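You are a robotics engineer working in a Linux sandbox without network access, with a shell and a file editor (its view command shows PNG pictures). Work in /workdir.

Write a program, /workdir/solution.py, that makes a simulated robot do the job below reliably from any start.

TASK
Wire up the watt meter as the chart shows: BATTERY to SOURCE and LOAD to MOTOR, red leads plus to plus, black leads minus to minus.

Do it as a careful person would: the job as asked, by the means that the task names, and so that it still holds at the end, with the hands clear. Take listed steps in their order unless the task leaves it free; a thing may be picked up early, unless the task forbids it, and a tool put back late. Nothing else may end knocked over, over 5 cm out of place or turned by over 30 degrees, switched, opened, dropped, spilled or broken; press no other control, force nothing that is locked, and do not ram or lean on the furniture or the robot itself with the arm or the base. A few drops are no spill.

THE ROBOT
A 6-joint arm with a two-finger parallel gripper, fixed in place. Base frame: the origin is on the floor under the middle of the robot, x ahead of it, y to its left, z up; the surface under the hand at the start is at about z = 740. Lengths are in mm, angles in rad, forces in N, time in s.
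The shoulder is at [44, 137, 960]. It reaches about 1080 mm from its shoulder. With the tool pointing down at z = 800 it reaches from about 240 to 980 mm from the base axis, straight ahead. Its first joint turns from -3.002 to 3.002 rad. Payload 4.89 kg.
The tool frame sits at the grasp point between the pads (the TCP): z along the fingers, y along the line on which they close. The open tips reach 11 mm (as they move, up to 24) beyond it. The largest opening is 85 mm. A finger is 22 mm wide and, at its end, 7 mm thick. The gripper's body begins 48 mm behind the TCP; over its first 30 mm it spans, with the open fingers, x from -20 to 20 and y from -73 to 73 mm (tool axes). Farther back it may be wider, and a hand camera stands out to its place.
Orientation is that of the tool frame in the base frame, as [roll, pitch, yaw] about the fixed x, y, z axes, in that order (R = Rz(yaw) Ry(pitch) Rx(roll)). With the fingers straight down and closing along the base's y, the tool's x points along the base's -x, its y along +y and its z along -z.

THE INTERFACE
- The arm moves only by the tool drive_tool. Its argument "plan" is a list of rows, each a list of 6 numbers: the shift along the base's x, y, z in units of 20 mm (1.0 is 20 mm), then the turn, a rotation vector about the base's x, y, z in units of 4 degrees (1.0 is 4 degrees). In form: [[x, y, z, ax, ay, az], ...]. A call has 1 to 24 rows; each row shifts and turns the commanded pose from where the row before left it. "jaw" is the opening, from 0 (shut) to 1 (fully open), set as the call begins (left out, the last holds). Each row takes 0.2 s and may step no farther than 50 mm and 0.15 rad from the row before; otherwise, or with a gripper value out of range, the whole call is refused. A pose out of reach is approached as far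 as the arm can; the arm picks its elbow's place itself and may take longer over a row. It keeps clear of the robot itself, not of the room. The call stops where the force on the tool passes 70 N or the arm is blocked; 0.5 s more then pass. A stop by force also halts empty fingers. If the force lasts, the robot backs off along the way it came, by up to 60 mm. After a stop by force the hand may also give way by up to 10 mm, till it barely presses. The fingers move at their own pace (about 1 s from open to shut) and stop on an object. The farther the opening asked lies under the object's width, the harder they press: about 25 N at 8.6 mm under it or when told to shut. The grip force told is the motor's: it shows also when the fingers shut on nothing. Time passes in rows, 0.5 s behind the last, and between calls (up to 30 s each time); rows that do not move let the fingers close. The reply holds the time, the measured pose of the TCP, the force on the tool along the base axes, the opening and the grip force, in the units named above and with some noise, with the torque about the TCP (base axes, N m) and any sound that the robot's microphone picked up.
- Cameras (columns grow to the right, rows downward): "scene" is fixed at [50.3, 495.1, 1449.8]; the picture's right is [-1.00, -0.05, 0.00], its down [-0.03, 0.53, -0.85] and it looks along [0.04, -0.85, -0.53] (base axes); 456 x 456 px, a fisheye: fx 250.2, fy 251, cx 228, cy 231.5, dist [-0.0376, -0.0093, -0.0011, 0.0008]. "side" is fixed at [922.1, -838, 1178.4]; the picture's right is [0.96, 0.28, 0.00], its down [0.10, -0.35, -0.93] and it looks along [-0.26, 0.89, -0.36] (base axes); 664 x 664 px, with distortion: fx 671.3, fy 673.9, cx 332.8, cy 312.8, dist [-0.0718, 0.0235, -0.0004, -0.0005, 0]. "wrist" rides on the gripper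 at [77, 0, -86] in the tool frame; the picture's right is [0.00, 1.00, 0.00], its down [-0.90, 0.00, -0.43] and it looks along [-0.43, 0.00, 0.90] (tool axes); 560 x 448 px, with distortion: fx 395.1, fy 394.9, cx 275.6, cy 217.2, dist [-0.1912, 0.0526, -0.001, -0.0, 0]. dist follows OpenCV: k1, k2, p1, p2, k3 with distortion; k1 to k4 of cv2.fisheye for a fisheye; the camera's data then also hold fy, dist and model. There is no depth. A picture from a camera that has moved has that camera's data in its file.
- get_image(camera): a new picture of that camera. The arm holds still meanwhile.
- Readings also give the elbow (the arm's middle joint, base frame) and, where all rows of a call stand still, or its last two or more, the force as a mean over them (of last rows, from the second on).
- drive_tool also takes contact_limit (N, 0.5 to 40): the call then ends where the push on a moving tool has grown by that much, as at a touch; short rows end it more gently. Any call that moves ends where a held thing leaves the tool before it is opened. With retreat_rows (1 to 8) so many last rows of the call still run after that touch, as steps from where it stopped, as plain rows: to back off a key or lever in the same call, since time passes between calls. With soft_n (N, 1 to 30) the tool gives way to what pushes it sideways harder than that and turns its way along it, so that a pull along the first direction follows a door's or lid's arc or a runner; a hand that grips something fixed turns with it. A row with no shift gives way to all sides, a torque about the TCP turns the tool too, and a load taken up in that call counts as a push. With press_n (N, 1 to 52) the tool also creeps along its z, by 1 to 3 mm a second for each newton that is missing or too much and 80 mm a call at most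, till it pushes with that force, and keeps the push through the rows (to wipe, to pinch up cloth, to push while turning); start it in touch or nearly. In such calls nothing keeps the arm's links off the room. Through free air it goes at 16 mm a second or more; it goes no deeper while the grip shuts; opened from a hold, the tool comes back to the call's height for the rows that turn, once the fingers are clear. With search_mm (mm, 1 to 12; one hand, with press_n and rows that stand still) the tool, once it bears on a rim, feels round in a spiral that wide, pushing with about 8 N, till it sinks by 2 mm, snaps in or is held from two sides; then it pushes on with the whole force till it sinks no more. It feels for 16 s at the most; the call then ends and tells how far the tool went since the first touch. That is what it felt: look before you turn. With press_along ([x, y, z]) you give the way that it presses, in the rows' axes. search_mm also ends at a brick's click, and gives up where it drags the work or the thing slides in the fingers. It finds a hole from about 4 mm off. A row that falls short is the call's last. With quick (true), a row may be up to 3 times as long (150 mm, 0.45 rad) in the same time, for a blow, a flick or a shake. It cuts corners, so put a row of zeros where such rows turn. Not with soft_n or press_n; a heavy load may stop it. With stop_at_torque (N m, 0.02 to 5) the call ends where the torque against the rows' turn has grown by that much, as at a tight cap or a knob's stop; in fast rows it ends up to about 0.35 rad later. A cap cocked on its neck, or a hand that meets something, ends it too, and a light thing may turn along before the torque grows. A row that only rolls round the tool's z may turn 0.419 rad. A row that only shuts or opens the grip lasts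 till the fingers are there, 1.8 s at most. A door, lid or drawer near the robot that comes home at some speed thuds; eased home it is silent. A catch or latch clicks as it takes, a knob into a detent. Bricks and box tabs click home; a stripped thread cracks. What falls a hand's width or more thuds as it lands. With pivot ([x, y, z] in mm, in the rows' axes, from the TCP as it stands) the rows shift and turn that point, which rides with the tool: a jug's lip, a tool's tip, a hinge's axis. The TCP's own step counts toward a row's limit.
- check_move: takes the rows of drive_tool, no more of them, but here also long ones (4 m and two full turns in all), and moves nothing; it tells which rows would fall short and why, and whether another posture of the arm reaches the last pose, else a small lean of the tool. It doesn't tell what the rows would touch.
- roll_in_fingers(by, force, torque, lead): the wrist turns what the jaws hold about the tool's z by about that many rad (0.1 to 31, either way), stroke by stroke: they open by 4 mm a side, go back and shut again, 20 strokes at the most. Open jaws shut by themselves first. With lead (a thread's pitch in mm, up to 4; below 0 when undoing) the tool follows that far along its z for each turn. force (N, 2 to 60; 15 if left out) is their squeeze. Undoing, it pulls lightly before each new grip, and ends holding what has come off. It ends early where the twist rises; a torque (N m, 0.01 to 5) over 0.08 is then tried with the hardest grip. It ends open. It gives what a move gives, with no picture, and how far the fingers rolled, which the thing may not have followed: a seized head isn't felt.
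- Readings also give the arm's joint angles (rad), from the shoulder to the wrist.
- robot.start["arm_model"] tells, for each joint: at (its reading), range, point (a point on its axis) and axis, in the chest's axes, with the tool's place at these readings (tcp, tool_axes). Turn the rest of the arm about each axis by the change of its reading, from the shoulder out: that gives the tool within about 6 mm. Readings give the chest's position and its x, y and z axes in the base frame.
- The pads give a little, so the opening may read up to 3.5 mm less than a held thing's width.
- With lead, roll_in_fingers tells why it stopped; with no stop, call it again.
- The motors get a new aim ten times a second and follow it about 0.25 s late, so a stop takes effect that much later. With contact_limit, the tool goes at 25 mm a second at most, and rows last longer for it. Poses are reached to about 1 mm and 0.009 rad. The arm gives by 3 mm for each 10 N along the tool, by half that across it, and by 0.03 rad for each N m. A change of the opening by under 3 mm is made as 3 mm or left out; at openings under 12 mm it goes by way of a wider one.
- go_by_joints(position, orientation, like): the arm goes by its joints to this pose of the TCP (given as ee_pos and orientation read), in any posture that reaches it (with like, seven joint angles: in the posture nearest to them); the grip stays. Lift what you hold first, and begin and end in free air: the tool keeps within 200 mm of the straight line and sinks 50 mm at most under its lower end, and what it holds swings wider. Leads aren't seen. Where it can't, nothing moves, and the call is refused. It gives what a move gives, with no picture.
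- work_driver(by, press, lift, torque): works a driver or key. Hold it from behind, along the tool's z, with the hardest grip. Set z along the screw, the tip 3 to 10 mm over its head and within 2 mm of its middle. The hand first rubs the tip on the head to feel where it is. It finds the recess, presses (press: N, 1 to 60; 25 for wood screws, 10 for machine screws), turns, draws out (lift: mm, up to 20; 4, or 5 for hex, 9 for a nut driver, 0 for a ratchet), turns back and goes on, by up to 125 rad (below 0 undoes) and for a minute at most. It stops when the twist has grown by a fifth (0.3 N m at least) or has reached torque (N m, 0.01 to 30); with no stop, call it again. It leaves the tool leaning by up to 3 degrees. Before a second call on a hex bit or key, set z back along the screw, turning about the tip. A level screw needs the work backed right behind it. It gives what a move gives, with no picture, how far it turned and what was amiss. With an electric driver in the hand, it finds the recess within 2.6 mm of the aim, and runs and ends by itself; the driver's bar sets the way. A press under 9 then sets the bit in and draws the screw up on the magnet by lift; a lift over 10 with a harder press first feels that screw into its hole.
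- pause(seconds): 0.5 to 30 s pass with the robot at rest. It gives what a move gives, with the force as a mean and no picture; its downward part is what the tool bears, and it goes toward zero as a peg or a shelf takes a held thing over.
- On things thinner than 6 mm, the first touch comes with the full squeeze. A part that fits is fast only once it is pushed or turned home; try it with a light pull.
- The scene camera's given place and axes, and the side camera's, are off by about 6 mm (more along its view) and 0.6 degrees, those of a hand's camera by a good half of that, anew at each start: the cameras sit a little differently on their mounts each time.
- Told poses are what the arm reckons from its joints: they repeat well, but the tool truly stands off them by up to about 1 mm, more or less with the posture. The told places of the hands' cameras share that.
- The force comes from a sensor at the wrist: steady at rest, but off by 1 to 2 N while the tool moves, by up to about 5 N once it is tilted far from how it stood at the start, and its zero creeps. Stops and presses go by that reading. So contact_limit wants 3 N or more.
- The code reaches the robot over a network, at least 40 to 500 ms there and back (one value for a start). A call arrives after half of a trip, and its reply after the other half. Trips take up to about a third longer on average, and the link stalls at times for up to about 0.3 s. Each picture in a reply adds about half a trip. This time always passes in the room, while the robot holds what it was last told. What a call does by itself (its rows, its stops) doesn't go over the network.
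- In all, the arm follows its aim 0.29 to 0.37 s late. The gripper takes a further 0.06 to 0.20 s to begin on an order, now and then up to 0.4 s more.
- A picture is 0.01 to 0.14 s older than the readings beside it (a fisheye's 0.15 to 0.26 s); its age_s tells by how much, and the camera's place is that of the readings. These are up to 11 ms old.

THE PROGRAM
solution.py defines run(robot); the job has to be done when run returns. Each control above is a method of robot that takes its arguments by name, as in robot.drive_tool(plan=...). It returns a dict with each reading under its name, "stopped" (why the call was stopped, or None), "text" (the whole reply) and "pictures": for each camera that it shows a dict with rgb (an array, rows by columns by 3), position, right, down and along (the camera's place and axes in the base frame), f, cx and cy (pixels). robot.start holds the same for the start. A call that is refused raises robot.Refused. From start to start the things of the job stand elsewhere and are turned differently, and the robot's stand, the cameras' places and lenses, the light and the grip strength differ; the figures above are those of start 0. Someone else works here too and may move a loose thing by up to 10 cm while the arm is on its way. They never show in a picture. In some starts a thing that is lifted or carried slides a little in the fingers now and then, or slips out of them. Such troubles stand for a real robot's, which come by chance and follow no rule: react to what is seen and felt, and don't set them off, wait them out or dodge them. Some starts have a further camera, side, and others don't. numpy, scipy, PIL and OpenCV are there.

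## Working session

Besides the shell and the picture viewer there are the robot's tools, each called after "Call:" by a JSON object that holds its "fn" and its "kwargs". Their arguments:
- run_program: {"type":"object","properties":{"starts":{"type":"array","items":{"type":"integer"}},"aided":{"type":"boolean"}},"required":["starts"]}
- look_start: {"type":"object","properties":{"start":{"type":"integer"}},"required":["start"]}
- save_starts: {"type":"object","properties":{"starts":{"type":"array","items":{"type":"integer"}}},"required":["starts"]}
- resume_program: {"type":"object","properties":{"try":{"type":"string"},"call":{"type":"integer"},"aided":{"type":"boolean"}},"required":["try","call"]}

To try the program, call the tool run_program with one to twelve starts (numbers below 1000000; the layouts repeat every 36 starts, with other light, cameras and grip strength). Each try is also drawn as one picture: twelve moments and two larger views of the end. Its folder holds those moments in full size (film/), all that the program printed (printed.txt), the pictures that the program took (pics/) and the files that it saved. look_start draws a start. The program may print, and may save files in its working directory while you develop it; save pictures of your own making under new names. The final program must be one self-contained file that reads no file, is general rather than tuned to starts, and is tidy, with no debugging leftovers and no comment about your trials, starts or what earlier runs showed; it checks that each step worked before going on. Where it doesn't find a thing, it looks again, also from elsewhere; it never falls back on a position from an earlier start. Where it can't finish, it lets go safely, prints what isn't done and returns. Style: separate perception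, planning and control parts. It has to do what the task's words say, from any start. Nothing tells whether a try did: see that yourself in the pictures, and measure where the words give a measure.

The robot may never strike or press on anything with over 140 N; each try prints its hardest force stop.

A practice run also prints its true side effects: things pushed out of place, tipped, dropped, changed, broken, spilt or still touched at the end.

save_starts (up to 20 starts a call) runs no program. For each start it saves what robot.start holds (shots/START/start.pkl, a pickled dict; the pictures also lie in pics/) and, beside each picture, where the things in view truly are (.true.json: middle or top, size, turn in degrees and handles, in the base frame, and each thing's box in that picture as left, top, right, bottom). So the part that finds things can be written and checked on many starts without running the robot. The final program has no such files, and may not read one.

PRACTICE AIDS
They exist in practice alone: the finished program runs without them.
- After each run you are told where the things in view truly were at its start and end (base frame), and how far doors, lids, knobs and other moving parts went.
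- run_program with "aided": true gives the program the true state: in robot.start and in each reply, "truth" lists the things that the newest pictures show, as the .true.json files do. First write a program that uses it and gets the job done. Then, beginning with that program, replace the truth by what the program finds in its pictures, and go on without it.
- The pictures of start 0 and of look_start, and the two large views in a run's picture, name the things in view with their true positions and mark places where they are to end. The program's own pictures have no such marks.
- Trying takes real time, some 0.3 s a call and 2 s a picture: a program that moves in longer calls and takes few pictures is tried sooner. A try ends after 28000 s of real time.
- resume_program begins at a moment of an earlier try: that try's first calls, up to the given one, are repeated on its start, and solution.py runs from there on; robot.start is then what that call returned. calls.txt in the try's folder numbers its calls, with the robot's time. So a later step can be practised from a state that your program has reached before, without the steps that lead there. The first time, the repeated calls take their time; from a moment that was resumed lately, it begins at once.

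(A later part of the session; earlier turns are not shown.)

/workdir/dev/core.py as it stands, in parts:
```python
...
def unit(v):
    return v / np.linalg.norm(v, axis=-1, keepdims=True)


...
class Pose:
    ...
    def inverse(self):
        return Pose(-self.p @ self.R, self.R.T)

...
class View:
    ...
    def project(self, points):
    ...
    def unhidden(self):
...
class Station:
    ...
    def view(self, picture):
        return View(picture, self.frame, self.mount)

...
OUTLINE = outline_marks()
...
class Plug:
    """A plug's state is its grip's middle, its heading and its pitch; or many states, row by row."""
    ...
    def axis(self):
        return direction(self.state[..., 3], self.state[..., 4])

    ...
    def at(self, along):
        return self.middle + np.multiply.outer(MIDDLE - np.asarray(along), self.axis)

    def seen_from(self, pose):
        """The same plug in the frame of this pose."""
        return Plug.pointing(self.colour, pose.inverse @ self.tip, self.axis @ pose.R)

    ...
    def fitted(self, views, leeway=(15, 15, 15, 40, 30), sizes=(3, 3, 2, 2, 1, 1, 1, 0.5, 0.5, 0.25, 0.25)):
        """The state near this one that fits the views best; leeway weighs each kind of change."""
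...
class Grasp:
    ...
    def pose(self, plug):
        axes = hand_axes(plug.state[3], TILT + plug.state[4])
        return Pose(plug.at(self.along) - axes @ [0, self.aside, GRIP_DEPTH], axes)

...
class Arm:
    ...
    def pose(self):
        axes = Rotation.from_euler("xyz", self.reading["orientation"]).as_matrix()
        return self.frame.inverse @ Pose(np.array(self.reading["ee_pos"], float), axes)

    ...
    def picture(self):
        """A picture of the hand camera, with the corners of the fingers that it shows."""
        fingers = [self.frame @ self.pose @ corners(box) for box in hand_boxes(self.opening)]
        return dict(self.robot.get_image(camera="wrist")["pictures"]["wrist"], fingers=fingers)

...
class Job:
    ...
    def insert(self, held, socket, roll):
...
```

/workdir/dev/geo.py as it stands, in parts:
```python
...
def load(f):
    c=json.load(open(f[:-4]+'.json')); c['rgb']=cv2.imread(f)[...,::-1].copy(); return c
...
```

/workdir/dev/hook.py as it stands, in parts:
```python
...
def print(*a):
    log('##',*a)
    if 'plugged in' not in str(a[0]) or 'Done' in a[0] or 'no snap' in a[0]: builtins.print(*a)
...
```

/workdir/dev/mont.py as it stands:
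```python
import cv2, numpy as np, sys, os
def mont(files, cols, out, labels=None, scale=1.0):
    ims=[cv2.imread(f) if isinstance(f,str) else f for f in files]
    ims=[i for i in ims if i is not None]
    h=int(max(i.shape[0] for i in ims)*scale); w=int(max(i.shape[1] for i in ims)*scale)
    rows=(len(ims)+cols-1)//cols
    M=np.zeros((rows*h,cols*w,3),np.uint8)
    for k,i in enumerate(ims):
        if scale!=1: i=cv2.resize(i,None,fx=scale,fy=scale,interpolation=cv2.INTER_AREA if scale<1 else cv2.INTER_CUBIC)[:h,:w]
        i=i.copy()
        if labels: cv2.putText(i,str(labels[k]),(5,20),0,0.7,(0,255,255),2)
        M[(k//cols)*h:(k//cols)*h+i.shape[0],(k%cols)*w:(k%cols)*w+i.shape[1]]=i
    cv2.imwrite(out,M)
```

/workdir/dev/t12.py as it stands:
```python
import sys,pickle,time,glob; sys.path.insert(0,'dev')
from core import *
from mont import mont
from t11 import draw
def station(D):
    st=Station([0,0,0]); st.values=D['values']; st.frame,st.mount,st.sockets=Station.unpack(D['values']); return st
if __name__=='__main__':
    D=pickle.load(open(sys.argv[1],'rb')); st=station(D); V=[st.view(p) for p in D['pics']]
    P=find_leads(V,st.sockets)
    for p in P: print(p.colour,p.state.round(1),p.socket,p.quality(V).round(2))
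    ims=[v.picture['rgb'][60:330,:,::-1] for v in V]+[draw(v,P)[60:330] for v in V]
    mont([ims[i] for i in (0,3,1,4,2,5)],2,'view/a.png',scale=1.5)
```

Call:
{"fn": "resume_program", "kwargs": {"try": "011_start20", "call": 84}}

```text
start 20: the program ran to its end; ended at 381 s after 138 calls; force stops 0; side effects: none; picture: runs/013_start20/film.png
truly, at the start (base frame, mm): red test lead middle [633.0, -50.0, 743.0]; red banana plug middle [687.0, 17.0, 746.0], turned -60.0 degrees; red banana plug middle [718.0, -36.0, 746.0], turned -60.0 degrees; black test lead middle [790.0, -178.0, 743.0]; black banana plug middle [828.0, -100.0, 746.0], turned -47.0 degrees; black banana plug middle [870.0, -146.0, 746.0], turned -47.0 degrees; red test lead middle [801.0, -214.0, 744.0]; red banana plug middle [836.0, -135.0, 746.0], turned -44.0 degrees; red banana plug middle [879.0, -179.0, 746.0], turned -45.0 degrees; black test lead middle [932.0, -325.0, 743.0]; black banana plug middle [923.0, -239.0, 746.0], turned -15.0 degrees; black banana plug middle [983.0, -255.0, 746.0], turned -14.0 degrees; leaflet middle [621.0, 423.0, 873.0], turned -45.0 degrees; copper stator middle [576.0, 187.0, 751.0], turned -45.0 degrees; large motor bell middle [488.0, 106.0, 756.0], turned -45.0 degrees; burnt stator middle [339.0, 226.0, 751.0], turned -45.0 degrees
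truly, at the end (base frame, mm): red test lead middle [633.0, -50.0, 743.0]; red banana plug middle [687.0, 17.0, 746.0], turned -60.0 degrees; red banana plug middle [718.0, -36.0, 746.0], turned -60.0 degrees; black test lead middle [751.0, -57.0, 760.0]; black banana plug middle [754.0, 41.0, 778.0], turned -45.0 degrees; black banana plug middle [846.0, -53.0, 778.0], turned -45.0 degrees; red test lead middle [839.0, -178.0, 748.0]; red banana plug middle [768.0, -73.0, 752.0], turned 26.0 degrees; red banana plug middle [959.0, -193.0, 746.0], turned -69.0 degrees; black test lead middle [932.0, -325.0, 743.0]; black banana plug middle [923.0, -239.0, 746.0], turned -15.0 degrees; black banana plug middle [983.0, -255.0, 746.0], turned -14.0 degrees; wing rib middle [952.0, -404.0, 758.0], turned -45.0 degrees; wiring chart middle [993.0, 59.0, 873.0], turned -45.0 degrees; wing rib middle [980.0, -424.0, 758.0], turned -45.0 degrees; glue bottle middle [1223.0, -163.0, 827.0], turned -25.0 degrees
```

```bash
cd /workdir && cat runs/013*/log.txt
```

```text
[154.6 -41.   59.2] [ -0.    7.4 -56.8]
null False [155.3 -25.6  61.4] -29.7(-0 -7 4) -26.4(-1 -5 2) -26.4(1 -8 1) -26.2(-1 -14 1) -26.2(-2 -19 1) -26.0(-2 -22 1) -25.7(-2 -28 0) -25.7(-2 -32 0) -25.6(-3 -37 1)
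null p-2.5 False [155.5 -27.   63. ] -32.9(1 -1 2) -32.8(0 -4 3) -31.1(2 -4 1) -29.8(0 -9 0) -29.1(0 -12 1) -27.6(-1 -13 1) -27.4(1 -17 -0) -27.3(-3 -22 0) -27.2(-1 -25 -0) -27.0(-2 -31 1) -27.0(-5 -36 1)
null p-4 False [154.4 -32.7  62.3] -33.9(-0 -1 -0) -33.8(-1 -7 1) -33.7(-3 -12 1) -33.5(-1 -16 1) -33.4(-0 -19 0) -33.2(-2 -24 1) -33.1(-3 -29 2) -33.0(-2 -31 0) -32.7(-1 -37 -0)
null p+4 False [155.7 -36.1  57.1] -36.8(0 -1 -1) -36.8(-0 -7 -0) -36.6(-1 -12 0) -36.5(-0 -15 0) -36.4(-3 -22 2) -36.3(-2 -25 -0) -36.4(-4 -30 1) -36.3(-1 -33 1) -36.1(-2 -39 2)
null low False [154.9 -34.2  58.8] -35.2(0 -2 0) -35.3(-1 -6 1) -35.1(-1 -9 -0) -35.1(-2 -15 0) -34.9(-2 -21 3) -34.9(-1 -24 1) -34.5(-3 -29 1) -34.4(-0 -33 0) -34.2(-1 -38 1)
null high False [155.8 -26.7  62.5] -30.7(0 -6 2) -30.1(1 -8 1) -27.5(-1 -9 1) -27.3(-1 -12 1) -27.1(-2 -18 -0) -26.9(1 -21 -0) -26.9(-4 -27 1) -26.8(-1 -31 1) -26.7(-2 -36 1)
null p+2 low False [155.7 -34.9  56.5] -36.1(0 -0 -0) -35.9(-1 -6 2) -35.8(0 -8 0) -35.6(-2 -14 1) -35.5(0 -18 -0) -35.4(-1 -23 0) -35.1(-3 -28 1) -35.0(-2 -31 0) -34.9(-0 -35 -0)
null h+4 False [158.3 -34.4  60.4] -35.4(0 -1 -1) -35.3(-0 -5 1) -35.1(-2 -11 1) -35.0(-0 -15 1) -34.9(-1 -19 -0) -34.7(-1 -23 -1) -34.8(-3 -29 2) -34.5(-3 -33 1) -34.4(-1 -37 1)
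null h-4 False [152.4 -34.1  60.5] -35.4(-0 -1 0) -35.2(-1 -6 1) -35.0(-3 -12 2) -34.9(-1 -15 2) -34.7(-2 -20 1) -34.6(-1 -23 1) -34.4(-3 -29 1) -34.3(-3 -32 1) -34.1(-2 -38 1)
open [155.5 -29.7  62.4]
set [154.4 -61.6  51.7] 8.7 [0.2 0.5 0.9]
[154.5 -59.1  51.8] [0.2 0.4 0.7] 8.7 False
[154.1 -58.   52.2] [-0.   0.3  0.2] 8.7 False
[154.4 -55.4  52.3] [ 0.1  0.3 -0.1] 8.7 False
[154.2 -53.3  51.6] [0.  0.  0.2] 8.7 False
[153.9 -51.8  52.3] [-0.1  0.3 -0.1] 8.7 False
[154.3 -49.4  52.5] [-0.4  0.3 -0.4] 8.7 False
[154.  -47.7  51.8] [ 0.  -0.1  0.2] 8.7 False
[154.6 -45.5  51.8] [-0.2  0.1  0. ] 8.7 False
[154.5 -44.1  52.4] [0.1 0.1 0.4] 8.7 False
[154.2 -42.   52.1] [-0.2  0.2  0.2] 8.7 False
[154.2 -39.6  51.5] [0.  0.  0.3] 8.7 False
[154.5 -37.5  52.5] [-0.4 -0.1  0.4] 8.7 False
[154.4 -36.2  52.2] [ 0.1 -0.3  0.2] 8.7 False
[154.1 -33.9  52.4] [0.2 0.4 0.1] 8.7 False
[154.5 -32.   52.7] [ 0.1 -0.1 -0.1] 8.7 False
[154.4 -29.7  51.8] [-0.5  0.1  0.4] 8.7 False
[154.1 -28.1  52.3] [-0.4  0.1  0.2] 8.7 False
[154.2 -25.9  52.5] [-0.2 -0.2  0.4] 8.7 False
[154.4 -23.9  52.3] [ 0.1 -0.1  0.1] 8.7 False
[154.6 -21.6  51.6] [-0.1  0.1 -0.1] 8.7 False
```

```bash
cd /workdir && cat > dev/t14.py <<'E'
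import sys,pickle,time,glob; sys.path.insert(0,'dev')
from core import *
from t12 import station
np.set_printoptions(suppress=True,precision=1,linewidth=200)
for d in sys.argv[1:]:
  o=[]
  for f in sorted(glob.glob(d+'/h*.pkl')):
    D=pickle.load(open(f,'rb')); st=station(D); v=st.view(D['pic']); pose=Pose(*D['pose']); e=Plug(*D['exp']).seen_from(pose.inverse)
    p=e.fitted([v],leeway=(6,6,1.5,4,20))
    TT=[t for t in D['truth'] if 'plug' in t['name']]
    T=np.array([st.frame.inverse@t['centre'] for t in TT]); i=np.linalg.norm(T-p.at(28),axis=1).argmin()
    o.append('%s e%.1f f%.1f T%d dz%.1f'%(p.colour[0],e.state[4],p.state[4],TT[i]['tilt']-90,p.at(28)[2]-T[i][2]))
  print(d[-7:],*o,sep=' | ')
E
python3 dev/t14.py runs/010* runs/011*; python3 - <<'E'
import sys,pickle,glob; sys.path.insert(0,'/workdir/dev')
from core import *
from t12 import station
from mont import mont
ims=[]
for f in ['011_start20/h01','011_start20/h02','011_start20/h03','011_start20/h04','011_start0/h01','011_start28/h02']:
    D=pickle.load(open('/workdir/runs/'+f+'.pkl','rb')); st=station(D); v=st.view(D['pic']); pose=Pose(*D['pose']); e=Plug(*D['exp']).seen_from(pose.inverse)
    p=e.fitted([v],leeway=(6,6,1.5,4,20))
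    im=cv2.resize(np.clip(v.picture['rgb'][200:448,220:340,::-1]*1.3*(0.8+0.2*v.unhidden[200:448,220:340,None]),0,255).astype(np.uint8),None,fx=3,fy=3,interpolation=cv2.INTER_CUBIC)
    ray=unit(p.middle-v.pose.p); side=unit(np.cross(p.axis,ray)); rs=np.cross(p.axis,side)*np.sign(p.axis@ray)
    for a,c,r,_,_ in OUTLINE:
        u=(v.project(p.at(a)+c*side+r*rs)-[220,200]+0.5)*3-0.5; cv2.circle(im,tuple(u.round().astype(int)),1,(0,255,0),-1)
    ims.append(im)
mont(ims,6,'/workdir/view/a.png',scale=0.8)
E
```

```text
_start5 | b e-0.1 f1.8 T0 dz-0.3 | b e0.1 f0.1 T0 dz-1.0 | r e-0.1 f1.1 T0 dz0.3 | r e0.2 f0.8 T-1 dz-0.4 | r e0.1 f0.1 T-2 dz1.2 | r e-0.1 f0.6 T-2 dz0.4 | r e0.2 f-1.0 T-3 dz0.8 | r e-0.1 f0.6 T-2 dz1.4 | b e0.2 f1.4 T0 dz-0.9 | b e0.2 f1.4 T0 dz0.3 | r e0.3 f2.1 T0 dz0.2 | r e0.2 f0.2 T0 dz-0.1
_start0 | r e0.1 f0.7 T0 dz-0.4 | r e0.2 f1.5 T-1 dz-0.1 | b e-0.0 f1.9 T0 dz-1.2 | b e0.1 f2.0 T-1 dz-0.5 | r e0.3 f-0.3 T0 dz0.4 | b e0.3 f4.0 T4 dz0.3 | b e-0.0 f1.2 T1 dz-0.0 | r e0.1 f2.0 T0 dz0.3
start20 | b e0.1 f2.6 T0 dz-1.5 | b e0.0 f0.6 T0 dz-1.0 | r e0.2 f2.7 T0 dz0.7 | r e0.2 f4.6 T4 dz0.5 | r e0.2 f2.7 T0 dz-1.1 | r e-0.1 f-0.1 T0 dz0.0 | b e0.2 f2.0 T0 dz-1.5 | b e-0.0 f1.2 T0 dz-0.2
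start24 | r e0.1 f2.6 T0 dz-0.6 | r e0.0 f1.3 T0 dz0.0 | r e-0.2 f1.1 T0 dz-0.5 | r e0.1 f1.4 T-1 dz0.1 | b e0.1 f1.9 T0 dz-0.7 | b e0.3 f-3.5 T-5 dz-1.0 | b e-0.4 f0.8 T0 dz0.5 | b e-0.1 f1.2 T0 dz-0.5
start28 | r e0.2 f0.8 T0 dz0.3 | r e-0.0 f1.9 T0 dz0.3 | r e0.2 f-0.5 T-2 dz0.8 | b e-0.0 f1.2 T-1 dz-0.5 | b e-0.3 f3.4 T0 dz-1.1 | r e0.1 f0.1 T0 dz0.4 | b e-0.1 f-0.7 T-3 dz-1.4 | b e0.0 f0.6 T0 dz-0.0 | r e0.1 f2.6 T0 dz0.3 | r e0.0 f0.0 T-3 dz0.1
```

View /workdir/view/a.png

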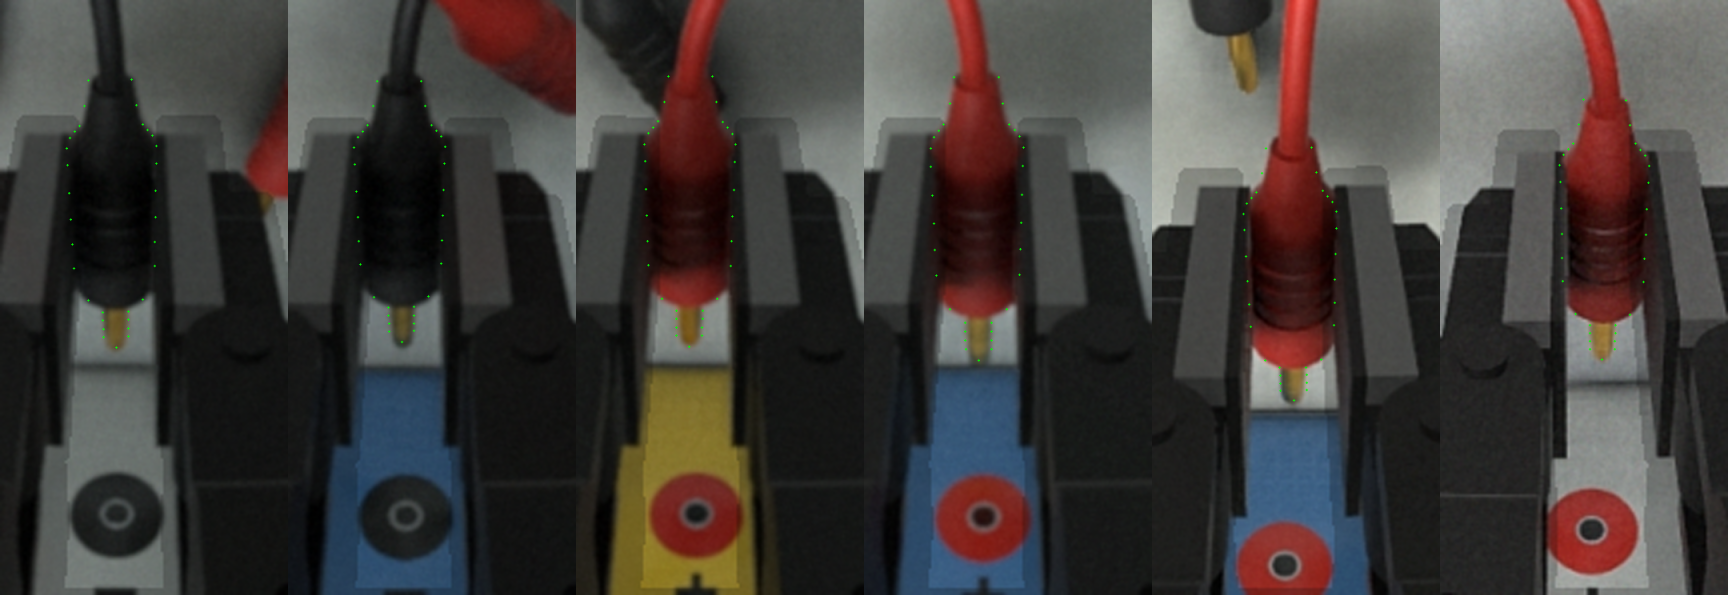

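```bash
cd /workdir && ls . src dev runs && wc -l src/*.py && cat src/00_head.py src/10_view.py
```

```text
.:
__pycache__
dev
pics
runs
shots
solution.py
src
start0
view

dev:
build.sh
core.py
ev.py
geo.py
head.py
hook.py
kin.py
lay.py
mont.py
t1.py
t10.py
t11.py
t12.py
t13.py
t14.py
t2.py
t3.py
t4.py
t5.py
t6.py
t7.py
t8.py
t9.py
vals.py
x1.py
x2.py

runs:
003_start0
004_start0
005_start37
005_start39
005_start41
005_start44
005_start48
005_start51
005_start52
005_start54
005_start57
005_start60
005_start65
005_start69
006_start0
007_start0
007_start12
007_start16
007_start5
008_start0
009_start14
009_start15
009_start16
009_start19
009_start20
009_start22
009_start24
009_start28
009_start29
009_start30
009_start6
009_start8
010_start5
011_start0
011_start20
011_start24
011_start28
012_start20
013_start20

src:
00_head.py
10_view.py
20_station.py
30_plugs.py
35_cables.py
40_plan.py
50_arm.py
60_job.py
  120 src/00_head.py
  108 src/10_view.py
  117 src/20_station.py
  126 src/30_plugs.py
   69 src/35_cables.py
  119 src/40_plan.py
   73 src/50_arm.py
  186 src/60_job.py
  918 total
"""Wire up the watt meter: BATTERY to SOURCE and LOAD to MOTOR, red on plus, black on minus.

The program finds the three boxes, measures their sockets with the hand camera (calibrating that
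camera on the way) and then repeats: look at the leads, choose a plug and its socket, pick the plug
up, push it home.  It ends when a fresh look shows every lead between its two sockets.

Lengths are in mm, forces in N, angles in degrees.  The bench frame has its origin on the bench top
under the middle of the meter's front; x runs to the right along the row of boxes, y into the
sockets, z up.  A heading is an angle about z, counted from y towards -x.
"""
import itertools
from dataclasses import dataclass, field
from functools import cached_property

import cv2
import numpy as np
from scipy.optimize import least_squares
from scipy.spatial.transform import Rotation

# ======================================================================================
# The things of the job
# ======================================================================================

X, Y, Z = np.eye(3)
BENCH_HEIGHT = 740.0

SOCKETS = {"BATTERY +": -194, "BATTERY -": -156, "SOURCE +": -62, "SOURCE -": -24,
           "LOAD +": 24, "LOAD -": 62, "MOTOR +": 156, "MOTOR -": 194}    # x of each socket
SOCKET_HEIGHT = 38.0
SOCKET_RADIUS = 9.5
CHART = [("BATTERY +", "SOURCE +"), ("BATTERY -", "SOURCE -"),
         ("LOAD +", "MOTOR +"), ("LOAD -", "MOTOR -")]                     # left end, right end

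METER_HEIGHT = 80.0
BOXES = [((-223, 0, 0), (-127, 70, 90)), ((-81, 0, 0), (81, 70, METER_HEIGHT)),
         ((127, 0, 0), (223, 70, 76)), ((156, 15, 76), (194, 53, 125))]    # opposite corners

PIN, MIDDLE, PLUG_LENGTH = 16.0, 31.0, 54.0      # from the pin's tip: grip's front, its middle, the tail
PLUG_RADIUS, CABLE_RADIUS = 6.0, 2.0
PLUG_PROFILE = [(0, 1.5), (3, 2), (PIN - 0.1, 2), (PIN, 6), (43, 6), (46.5, 3.7), (PLUG_LENGTH, 2.6)]
CABLE_LENGTH = 228.0
COLOURS = ("red", "black")


def colour_of(socket):
    return "red" if socket.endswith("+") else "black"


# ======================================================================================
# Geometry
# ======================================================================================

def unit(v):
    return v / np.linalg.norm(v, axis=-1, keepdims=True)


def turn(axis, degrees):
    return Rotation.from_rotvec(np.radians(degrees) * np.asarray(axis, float)).as_matrix()


def direction(heading, pitch=0.0):
    heading, pitch = np.broadcast_arrays(np.radians(heading), np.radians(pitch))
    return np.stack([-np.sin(heading) * np.cos(pitch), np.cos(heading) * np.cos(pitch), np.sin(pitch)], -1)


def angles_of(axis):
    """Heading and pitch of a unit vector."""
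    return np.degrees([np.arctan2(-axis[0], axis[1]), np.arcsin(axis[2])])


def corners(box):
    return grid(*zip(*box)).reshape(-1, 3)


def grid(*ranges):
    """All combinations of the given values, with the coordinates in the last axis."""
    return np.stack(np.meshgrid(*ranges, indexing="ij"), -1).astype(float)


@dataclass
class Pose:
    p: np.ndarray = field(default_factory=lambda: np.zeros(3))
    R: np.ndarray = field(default_factory=lambda: np.eye(3))

    def __matmul__(self, other):
        if isinstance(other, Pose):
            return Pose(self.p + self.R @ other.p, self.R @ other.R)
        return np.asarray(other, float) @ self.R.T + self.p

    @property
    def inverse(self):
        return Pose(-self.p @ self.R, self.R.T)

    def shifted(self, by):
        return Pose(self.p + by, self.R)

    def way_to(self, other):
        """The shift and the rotation vector (rad) that lead from this pose to the other."""
        return other.p - self.p, Rotation.from_matrix(other.R @ self.R.T).as_rotvec()


def hand_axes(heading=0.0, tilt=0.0, roll=0.0):
    """Fingers down, camera behind them; tilt swings the finger tips ahead, roll to the right."""
    return turn(Z, heading) @ turn(Y, -roll) @ turn(X, tilt) @ np.array([-Y, -X, -Z]).T


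def finger_length(opening):
    """How far the finger tips reach beyond the TCP."""
    return np.sqrt(57.0 ** 2 - (opening / 2 - 5.5) ** 2) - 32.7


def hand_boxes(opening):
    """The two fingers, from tip to knuckle, as boxes in the tool frame."""
    inner, tip = opening / 2, finger_length(opening)
    finger = [((-11, inner, tip - 18), (11, inner + 7, tip)),
              ((-11, inner, tip - 38), (11, inner + 12, tip - 18)),
              ((-18, inner, tip - 56), (18, inner + 22, tip - 42))]
    return [np.sort(np.multiply(box, (1, side, 1)), axis=0) for side in (-1, 1) for box in finger]


# ======================================================================================
# Perception: pictures
# ======================================================================================

def ramp(values, low, high):
    return np.clip((values - low) / (high - low), 0, 1)


class Colours:
    """Colour maps of one picture, freed of its colour cast."""

    def __init__(self, rgb):
        rgb = cv2.GaussianBlur(np.asarray(rgb, np.float32), (0, 0), 0.6)
        pixels = rgb[::4, ::4].reshape(-1, 3) + 4
        pixels = pixels[pixels.sum(1) > 0.45 * np.percentile(pixels.sum(1), 90)]
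        chroma, cast = np.log(pixels / pixels[:, 1:2]), np.zeros(3)
        for limit in (0.4, 0.2, 0.1):
            grey = np.linalg.norm(chroma - cast, axis=1) < limit
            cast = np.median(chroma[grey], axis=0) if grey.any() else cast
        self.rgb = (rgb * 140 / (np.exp(cast) * np.median(pixels[:, 1]))).astype(np.float32)
        self.r, self.g, self.b = cv2.split(self.rgb)

    def __getitem__(self, colour):
        return getattr(self, colour)

    @cached_property
    def red(self):
        return ramp((self.r - np.maximum(self.g, self.b)) / (self.r + 10), 0.12, 0.45)

    @cached_property
    def gold(self):
        return ramp((np.minimum(self.r, self.g) - self.b) / (self.r + 10), 0.07, 0.27)

    @cached_property
    def blue(self):
        return ramp((self.b - self.r) / (self.b + 10), 0.12, 0.3)

    @cached_property
    def black(self):
        value = self.rgb.max(2)
        surround = cv2.morphologyEx(cv2.blur(value, (3, 3)), cv2.MORPH_CLOSE, np.ones((45, 45), np.uint8))
        return ramp(value / (cv2.blur(surround, (15, 15)) + 1), 0.85, 0.25) * (1 - self.red)

    @cached_property
    def strokes(self):
        """Thin lines, for each colour of lead."""
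        return {colour: ramp(self[colour] - cv2.GaussianBlur(self[colour], (0, 0), 4), 0.05, 0.6) for colour in COLOURS}


class View:
    """A picture with its camera's place in a chosen frame; mount corrects that place."""

    def __init__(self, picture, frame=Pose(), mount=np.zeros(6)):
        self.picture, self.frame = picture, frame
        axes = np.array([picture["right"], picture["down"], picture["along"]], float).T
        told = Pose(np.array(picture["position"], float), Rotation.from_matrix(axes).as_matrix())
        self.pose = frame.inverse @ told @ Pose(mount[:3], Rotation.from_rotvec(mount[3:]).as_matrix())
        self.focal = np.array([picture["f"], picture.get("fy", picture["f"])], float)
        self.centre = np.array([picture["cx"], picture["cy"]], float)
        self.dist = np.pad(np.array(picture.get("dist", []), float), (0, 5))
        self.size = np.array(np.shape(picture["rgb"])[1::-1])

    @cached_property
    def colours(self):
        return Colours(self.picture["rgb"])

    def project(self, points):
        x, y, z = np.moveaxis(self.pose.inverse @ points, -1, 0)
        k = self.dist
        if self.picture.get("model") == "fisheye":
            radius = np.hypot(x, y) + 1e-9
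            angle = np.arctan2(radius, z)
            scale = angle * np.polyval([k[3], k[2], k[1], k[0], 1], angle ** 2) / radius
            flat = np.stack([x * scale, y * scale], -1)
        else:
            x, y = x / np.maximum(z, 1), y / np.maximum(z, 1)
            rr = x * x + y * y
            scale = np.polyval([k[4], k[1], k[0], 1], np.minimum(rr, 2))
            flat = np.stack([x * scale + 2 * k[2] * x * y + k[3] * (rr + 2 * x * x),
                             y * scale + 2 * k[3] * x * y + k[2] * (rr + 2 * y * y)], -1)
        return np.where((z > 1)[..., None], flat * self.focal + self.centre, -1e3)

    @cached_property
    def unhidden(self):
        mask = np.zeros(self.size[::-1], np.float32)
        mask[3:-3, 3:-3] = 1
        for box in self.picture.get("fingers", []):
            outline = cv2.convexHull(self.project(self.frame.inverse @ box).round().astype(np.int32))
            cv2.fillConvexPoly(mask, outline, 0)
            cv2.polylines(mask, [outline], True, 0, 4)
        return mask

    def shows(self, points):
        return self.sample(self.unhidden, points) > 0.5

    def sample(self, image, points):
        return pixel_values(image, self.project(points))


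def pixel_values(image, pixels):
    """Interpolated values of an image at pixels of any shape; zero outside of it."""
    count, width = pixels.size // 2, 512
    flat = np.zeros((-(-max(count, 1) // width) * width, 2), np.float32)
    flat[:count] = np.clip(pixels.reshape(-1, 2), -1e4, 1e4)
    values = cv2.remap(image, flat.reshape(-1, width, 2), None, cv2.INTER_LINEAR)
    return values.reshape(len(flat), -1)[:count].reshape(pixels.shape[:-1] + image.shape[2:])
```

```bash
cd /workdir && cat src/20_station.py src/30_plugs.py
```

```text
# ======================================================================================
# Perception: the boxes and their sockets
# ======================================================================================

def placed(points, places):
    """Points of the bench frame in the base frame, for each of the places (x, y, heading)."""
    angle = np.radians(places[..., 2:3])
    cos, sin = np.cos(angle), np.sin(angle)
    x = places[..., 0:1] + cos * points[:, 0] - sin * points[:, 1]
    y = places[..., 1:2] + sin * points[:, 0] + cos * points[:, 1]
    return np.stack([x, y, np.broadcast_to(BENCH_HEIGHT + points[:, 2], x.shape)], -1)


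def bench_frame(place, height=BENCH_HEIGHT):
    return Pose(np.array([place[0], place[1], height]), turn(Z, place[2]))


def find_meter(view):
    """Place (x, y, heading) of a blue box with a label on its top and a yellow box to its right."""
    top = [METER_HEIGHT]
    rim = np.vstack([grid([-75, 75], [10, 25, 45, 60], top).reshape(-1, 3),
                     grid(range(-60, 61, 20), [2], top).reshape(-1, 3)])
    label = grid(range(-56, 57, 16), [20, 36, 52], top).reshape(-1, 3)
    motor = grid([137, 148, 202, 213], [8, 24, 40], top).reshape(-1, 3)
    blue, gold = view.colours.blue, view.colours.gold

    def best(places):
        places = places.reshape(-1, 3)
        outline = view.sample(blue, placed(rim, places)).mean(1) - view.sample(blue, placed(label, places)).mean(1)
        score = outline * view.sample(gold, placed(motor, places)).mean(1)
        return places[score.argmax()], score.max()

    spots = grid(range(-1100, 1101, 8), range(-1100, 1101, 8), [BENCH_HEIGHT + METER_HEIGHT]).reshape(-1, 3)
    spots = spots[(view.sample(blue, spots) > 0.5) & (np.hypot(spots[:, 0], spots[:, 1]) > 350)]
    if not len(spots):
        return None
    places = spots[:, None] * [1, 1, 0] + np.arange(0, 360, 6)[:, None] * Z
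    places = places[view.sample(gold, placed(motor[::4], places)).max(-1) > 0.5]
    if not len(places):
        return None
    place, score = best(best(places)[0] + grid(range(-12, 13, 3), range(-12, 13, 3), range(-5, 6)))
    return place if score > 0.5 else None


def find_socket_row(view, place):
    """The place near the given one at which the four plus sockets fall on red discs."""
    angles = np.radians(range(0, 360, 45))
    ring = np.outer(np.cos(angles), X) + np.outer(np.sin(angles), Z)
    centres = [x * X + SOCKET_HEIGHT * Z for name, x in SOCKETS.items() if colour_of(name) == "red"]
    points = np.vstack([centre + radius * ring for centre in centres for radius in (6.5, 13)])
    score = 0
    for reach, step in ((40, 4), (4, 1)):
        shifts = np.arange(-reach, reach + 1, step)
        places = (place + grid(shifts, shifts, shifts / 5)).reshape(-1, 3)
        red = view.sample(view.colours.red, placed(points, places)).reshape(len(places), 4, 2, -1).mean(-1)
        contrast = red[..., 0] - red[..., 1]
        index = contrast.mean(1).argmax()
        place, score = places[index], contrast[index].min()
    return place if score > 0.3 else None


def find_disc(view, centre, spokes=range(0, 360, 6), reach=3.5):
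    """Centre of a socket's disc on the boxes' front, from its edge along the given spokes."""
    angles = np.radians(spokes)
    outward = np.outer(np.cos(angles), X) + np.outer(np.sin(angles), Z)
    design = np.c_[outward[:, 0], outward[:, 2], np.ones(len(angles))]
    for span in (reach, 1.5):
        radii = SOCKET_RADIUS + np.arange(-span - 0.5, span + 0.55, 0.1)
        points = centre + outward[:, None] * radii[:, None]
        if not view.shows(points).all():
            return None
        profile = view.sample(view.colours.rgb, points)
        rise = (profile[:, 10:] - profile[:, :-10]) @ unit(np.median(profile[:, -1] - profile[:, 0], axis=0) + 1e-6)
        edge = radii[5:-5][rise.argmax(1)] - SOCKET_RADIUS
        fit = least_squares(lambda v: np.r_[design @ v - edge, v[2]], np.zeros(3), loss="cauchy", f_scale=0.25)
        centre = centre + fit.x[0] * X + fit.x[1] * Z
    agree = (np.abs(fit.fun[:-1]) < 0.5) & (rise.max(1) > 5)
    return centre if agree.mean() > 0.75 and abs(fit.x[2]) < 0.8 else None


class Station:
    """The bench frame, the sockets in it and the hand camera's mount, fitted to all sightings."""

    def __init__(self, place):
        self.values = np.r_[place, BENCH_HEIGHT, np.zeros(6), np.zeros(3 * len(SOCKETS))]
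        self.sightings = []
        self.frame, self.mount, self.sockets = self.unpack(self.values)

    @staticmethod
    def unpack(values):
        offsets = values[10:].reshape(-1, 3)
        sockets = {name: x * X + SOCKET_HEIGHT * Z + offset for (name, x), offset in zip(SOCKETS.items(), offsets)}
        return bench_frame(values[:3], values[3]), values[4:10], sockets

    def view(self, picture):
        return View(picture, self.frame, self.mount)

    def add(self, picture):
        view = self.view(picture)
        discs = {name: find_disc(view, centre) for name, centre in self.sockets.items()}
        pixels = {name: view.project(disc) for name, disc in discs.items() if disc is not None}
        if pixels:
            self.sightings.append((picture, pixels))
            self.values = least_squares(self.misfit, self.values, loss="soft_l1", f_scale=2, x_scale="jac").x
            self.frame, self.mount, self.sockets = self.unpack(self.values)

    def misfit(self, values):
        frame, mount, sockets = self.unpack(values)
        errors = [View(picture, frame, mount).project([sockets[name] for name in pixels]) - list(pixels.values())
                  for picture, pixels in self.sightings]
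        return np.r_[np.vstack(errors).ravel() / 0.7, (values[3] - BENCH_HEIGHT) / 0.3,
                     mount[:3] / 3, mount[3:] / 0.008, values[10:] / 0.3]

    def is_measured(self):
        return all(sum(name in pixels for _, pixels in self.sightings) >= 2 for name in SOCKETS)


# ======================================================================================
# Perception: plugs
# ======================================================================================

def plug_radius(along):
    return np.interp(along, *zip(*PLUG_PROFILE))


def outline_marks():
    """Marks on a plug's outline: distance from the tip, to the side, towards the rim; outward normal."""
    marks = [(0.3, 0, 0, -1, 0)] * 2
    for side in (-1, 1):
        marks += [(along, side * plug_radius(along), 0, 0, side) for along in (3, 5, 7, 9, 19, 24, 29, 34, 39, 42, 49, 53)]
        marks += [(along, side * plug_radius(along), 0, 0.55, side * 0.84) for along in (43.8, 44.8, 45.8)]
        marks += [(PIN, side * 4, 3.8, -1, 0)] * 2
    return np.array(marks, float)


OUTLINE = outline_marks()
ON_PIN = OUTLINE[:, 0] < PIN


@dataclass(eq=False)
class Plug:
    """A plug's state is its grip's middle, its heading and its pitch; or many states, row by row."""
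    colour: str
    state: np.ndarray
    socket: str = None
    cable: np.ndarray = None      # points along its half of the cable
    partner: "Plug" = None

    @classmethod
    def pointing(cls, colour, tip, axis, socket=None):
        return cls(colour, np.r_[tip - MIDDLE * axis, angles_of(axis)], socket)

    @property
    def middle(self):
        return self.state[..., :3]

    @property
    def axis(self):
        return direction(self.state[..., 3], self.state[..., 4])

    @property
    def tip(self):
        return self.at(0)

    def at(self, along):
        return self.middle + np.multiply.outer(MIDDLE - np.asarray(along), self.axis)

    def seen_from(self, pose):
        """The same plug in the frame of this pose."""
        return Plug.pointing(self.colour, pose.inverse @ self.tip, self.axis @ pose.R)

    def varied(self, changes):
        """Shifted to the side, ahead and up, then turned in heading and pitch."""
        return Plug(self.colour, self.state + np.c_[changes[:, :3] @ turn(Z, self.state[3]).T, changes[:, 3:]], self.socket)

    def match(self, views, band):
        """Contrast across the outline of the body and of the pin, 1 at best, for rows of states."""
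        middle, axis = self.middle[:, None], self.axis[:, None]
        along, across, rim, back, out = OUTLINE.T[..., None]
        contrast, count = 0, 0
        for view in views:
            ray = unit(middle - view.pose.p)
            side = unit(np.cross(axis, ray))
            rim_side = np.cross(axis, side) * np.sign((axis * ray).sum(-1, keepdims=True))
            edge = middle + (MIDDLE - along) * axis + across * side + rim * rim_side
            normal = out * side - back * axis
            pixels = view.project(np.stack([edge - np.minimum(band, plug_radius(along)) * normal, edge + band * normal]))
            shown = pixel_values(view.unhidden, pixels[1]) > 0.5
            inside, outside = np.where(ON_PIN, pixel_values(view.colours.gold, pixels),
                                       pixel_values(view.colours[self.colour], pixels))
            contrast, count = contrast + shown * (inside - outside), count + shown
        body = OUTLINE[:, 0] > 27 if self.socket else ~ON_PIN
        return [contrast[:, part].sum(1) / (count[:, part].sum(1) + 1) for part in (body, ON_PIN)]

    def quality(self, views):
        return np.ravel(Plug(self.colour, self.state[None], self.socket).match(views, 2.0))

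    def fitted(self, views, leeway=(15, 15, 15, 40, 30), sizes=(3, 3, 2, 2, 1, 1, 1, 0.5, 0.5, 0.25, 0.25)):
        """The state near this one that fits the views best; leeway weighs each kind of change."""
        steps = grid(*[(0, -1, 1)] * 5).reshape(-1, 5) * (1, 1, 1, 2.5, 2.5)
        change = np.zeros(5)
        for size in sizes:
            changes = change + size * steps
            body, pin = self.varied(changes).match(views, max(size, 1.0))
            reluctance = 0.03 * ((changes / leeway) ** 2).sum(1)
            change = changes[np.argmax(body + (0 if self.socket else 0.6 * pin) - reluctance)]
        return Plug(self.colour, self.varied(change[None]).state[0], self.socket)

    def overlaps(self, other):
        return np.linalg.norm(self.at([8, 25]) - other.at([8, 25]), axis=1).min() < 7


def plug_guesses(view, colour):
    """Plugs that seem to lie on the bench in this view: a thick stroke with gold at its end."""
    spots = grid(range(-420, 330, 3), range(-360, -5, 3), [PLUG_RADIUS]).reshape(-1, 3)
    thick = cv2.erode(view.colours[colour], cv2.getStructuringElement(cv2.MORPH_ELLIPSE, (7, 7)))
    spots = spots[view.sample(thick, spots) > 0.5]
    states = np.c_[spots, np.zeros((len(spots), 2))][:, None] + np.arange(-180, 180, 8)[:, None] * np.eye(5)[3]
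    states = states[view.sample(view.colours.gold, Plug(colour, states).at(7)) > 0.3]
    body, pin = Plug(colour, states).match([view], 2.5)
    score, guesses = np.minimum(body, 2.5 * pin) + body + pin, []
    for index in np.argsort(-score)[:np.sum((body > 0.3) & (pin > 0.1))]:
        guess = Plug(colour, states[index])
        if not any(guess.overlaps(other) for other in guesses):
            guesses.append(guess)
    return guesses


def find_loose_plugs(views, colour, most):
    found = []
    for guess in itertools.chain.from_iterable(plug_guesses(view, colour) for view in views):
        if not any(guess.overlaps(plug) for _, plug in found):
            plug = guess.fitted(views)
            body, pin = plug.quality(views)
            if body > 0.4 and pin > 0.15 and plug.tip[1] < 2:
                found.append((body + pin, plug))
    plugs = []
    for _, plug in sorted(found, key=lambda entry: -entry[0]):
        if not any(plug.overlaps(other) for other in plugs):
            plugs.append(plug)
    return plugs[:most]
```

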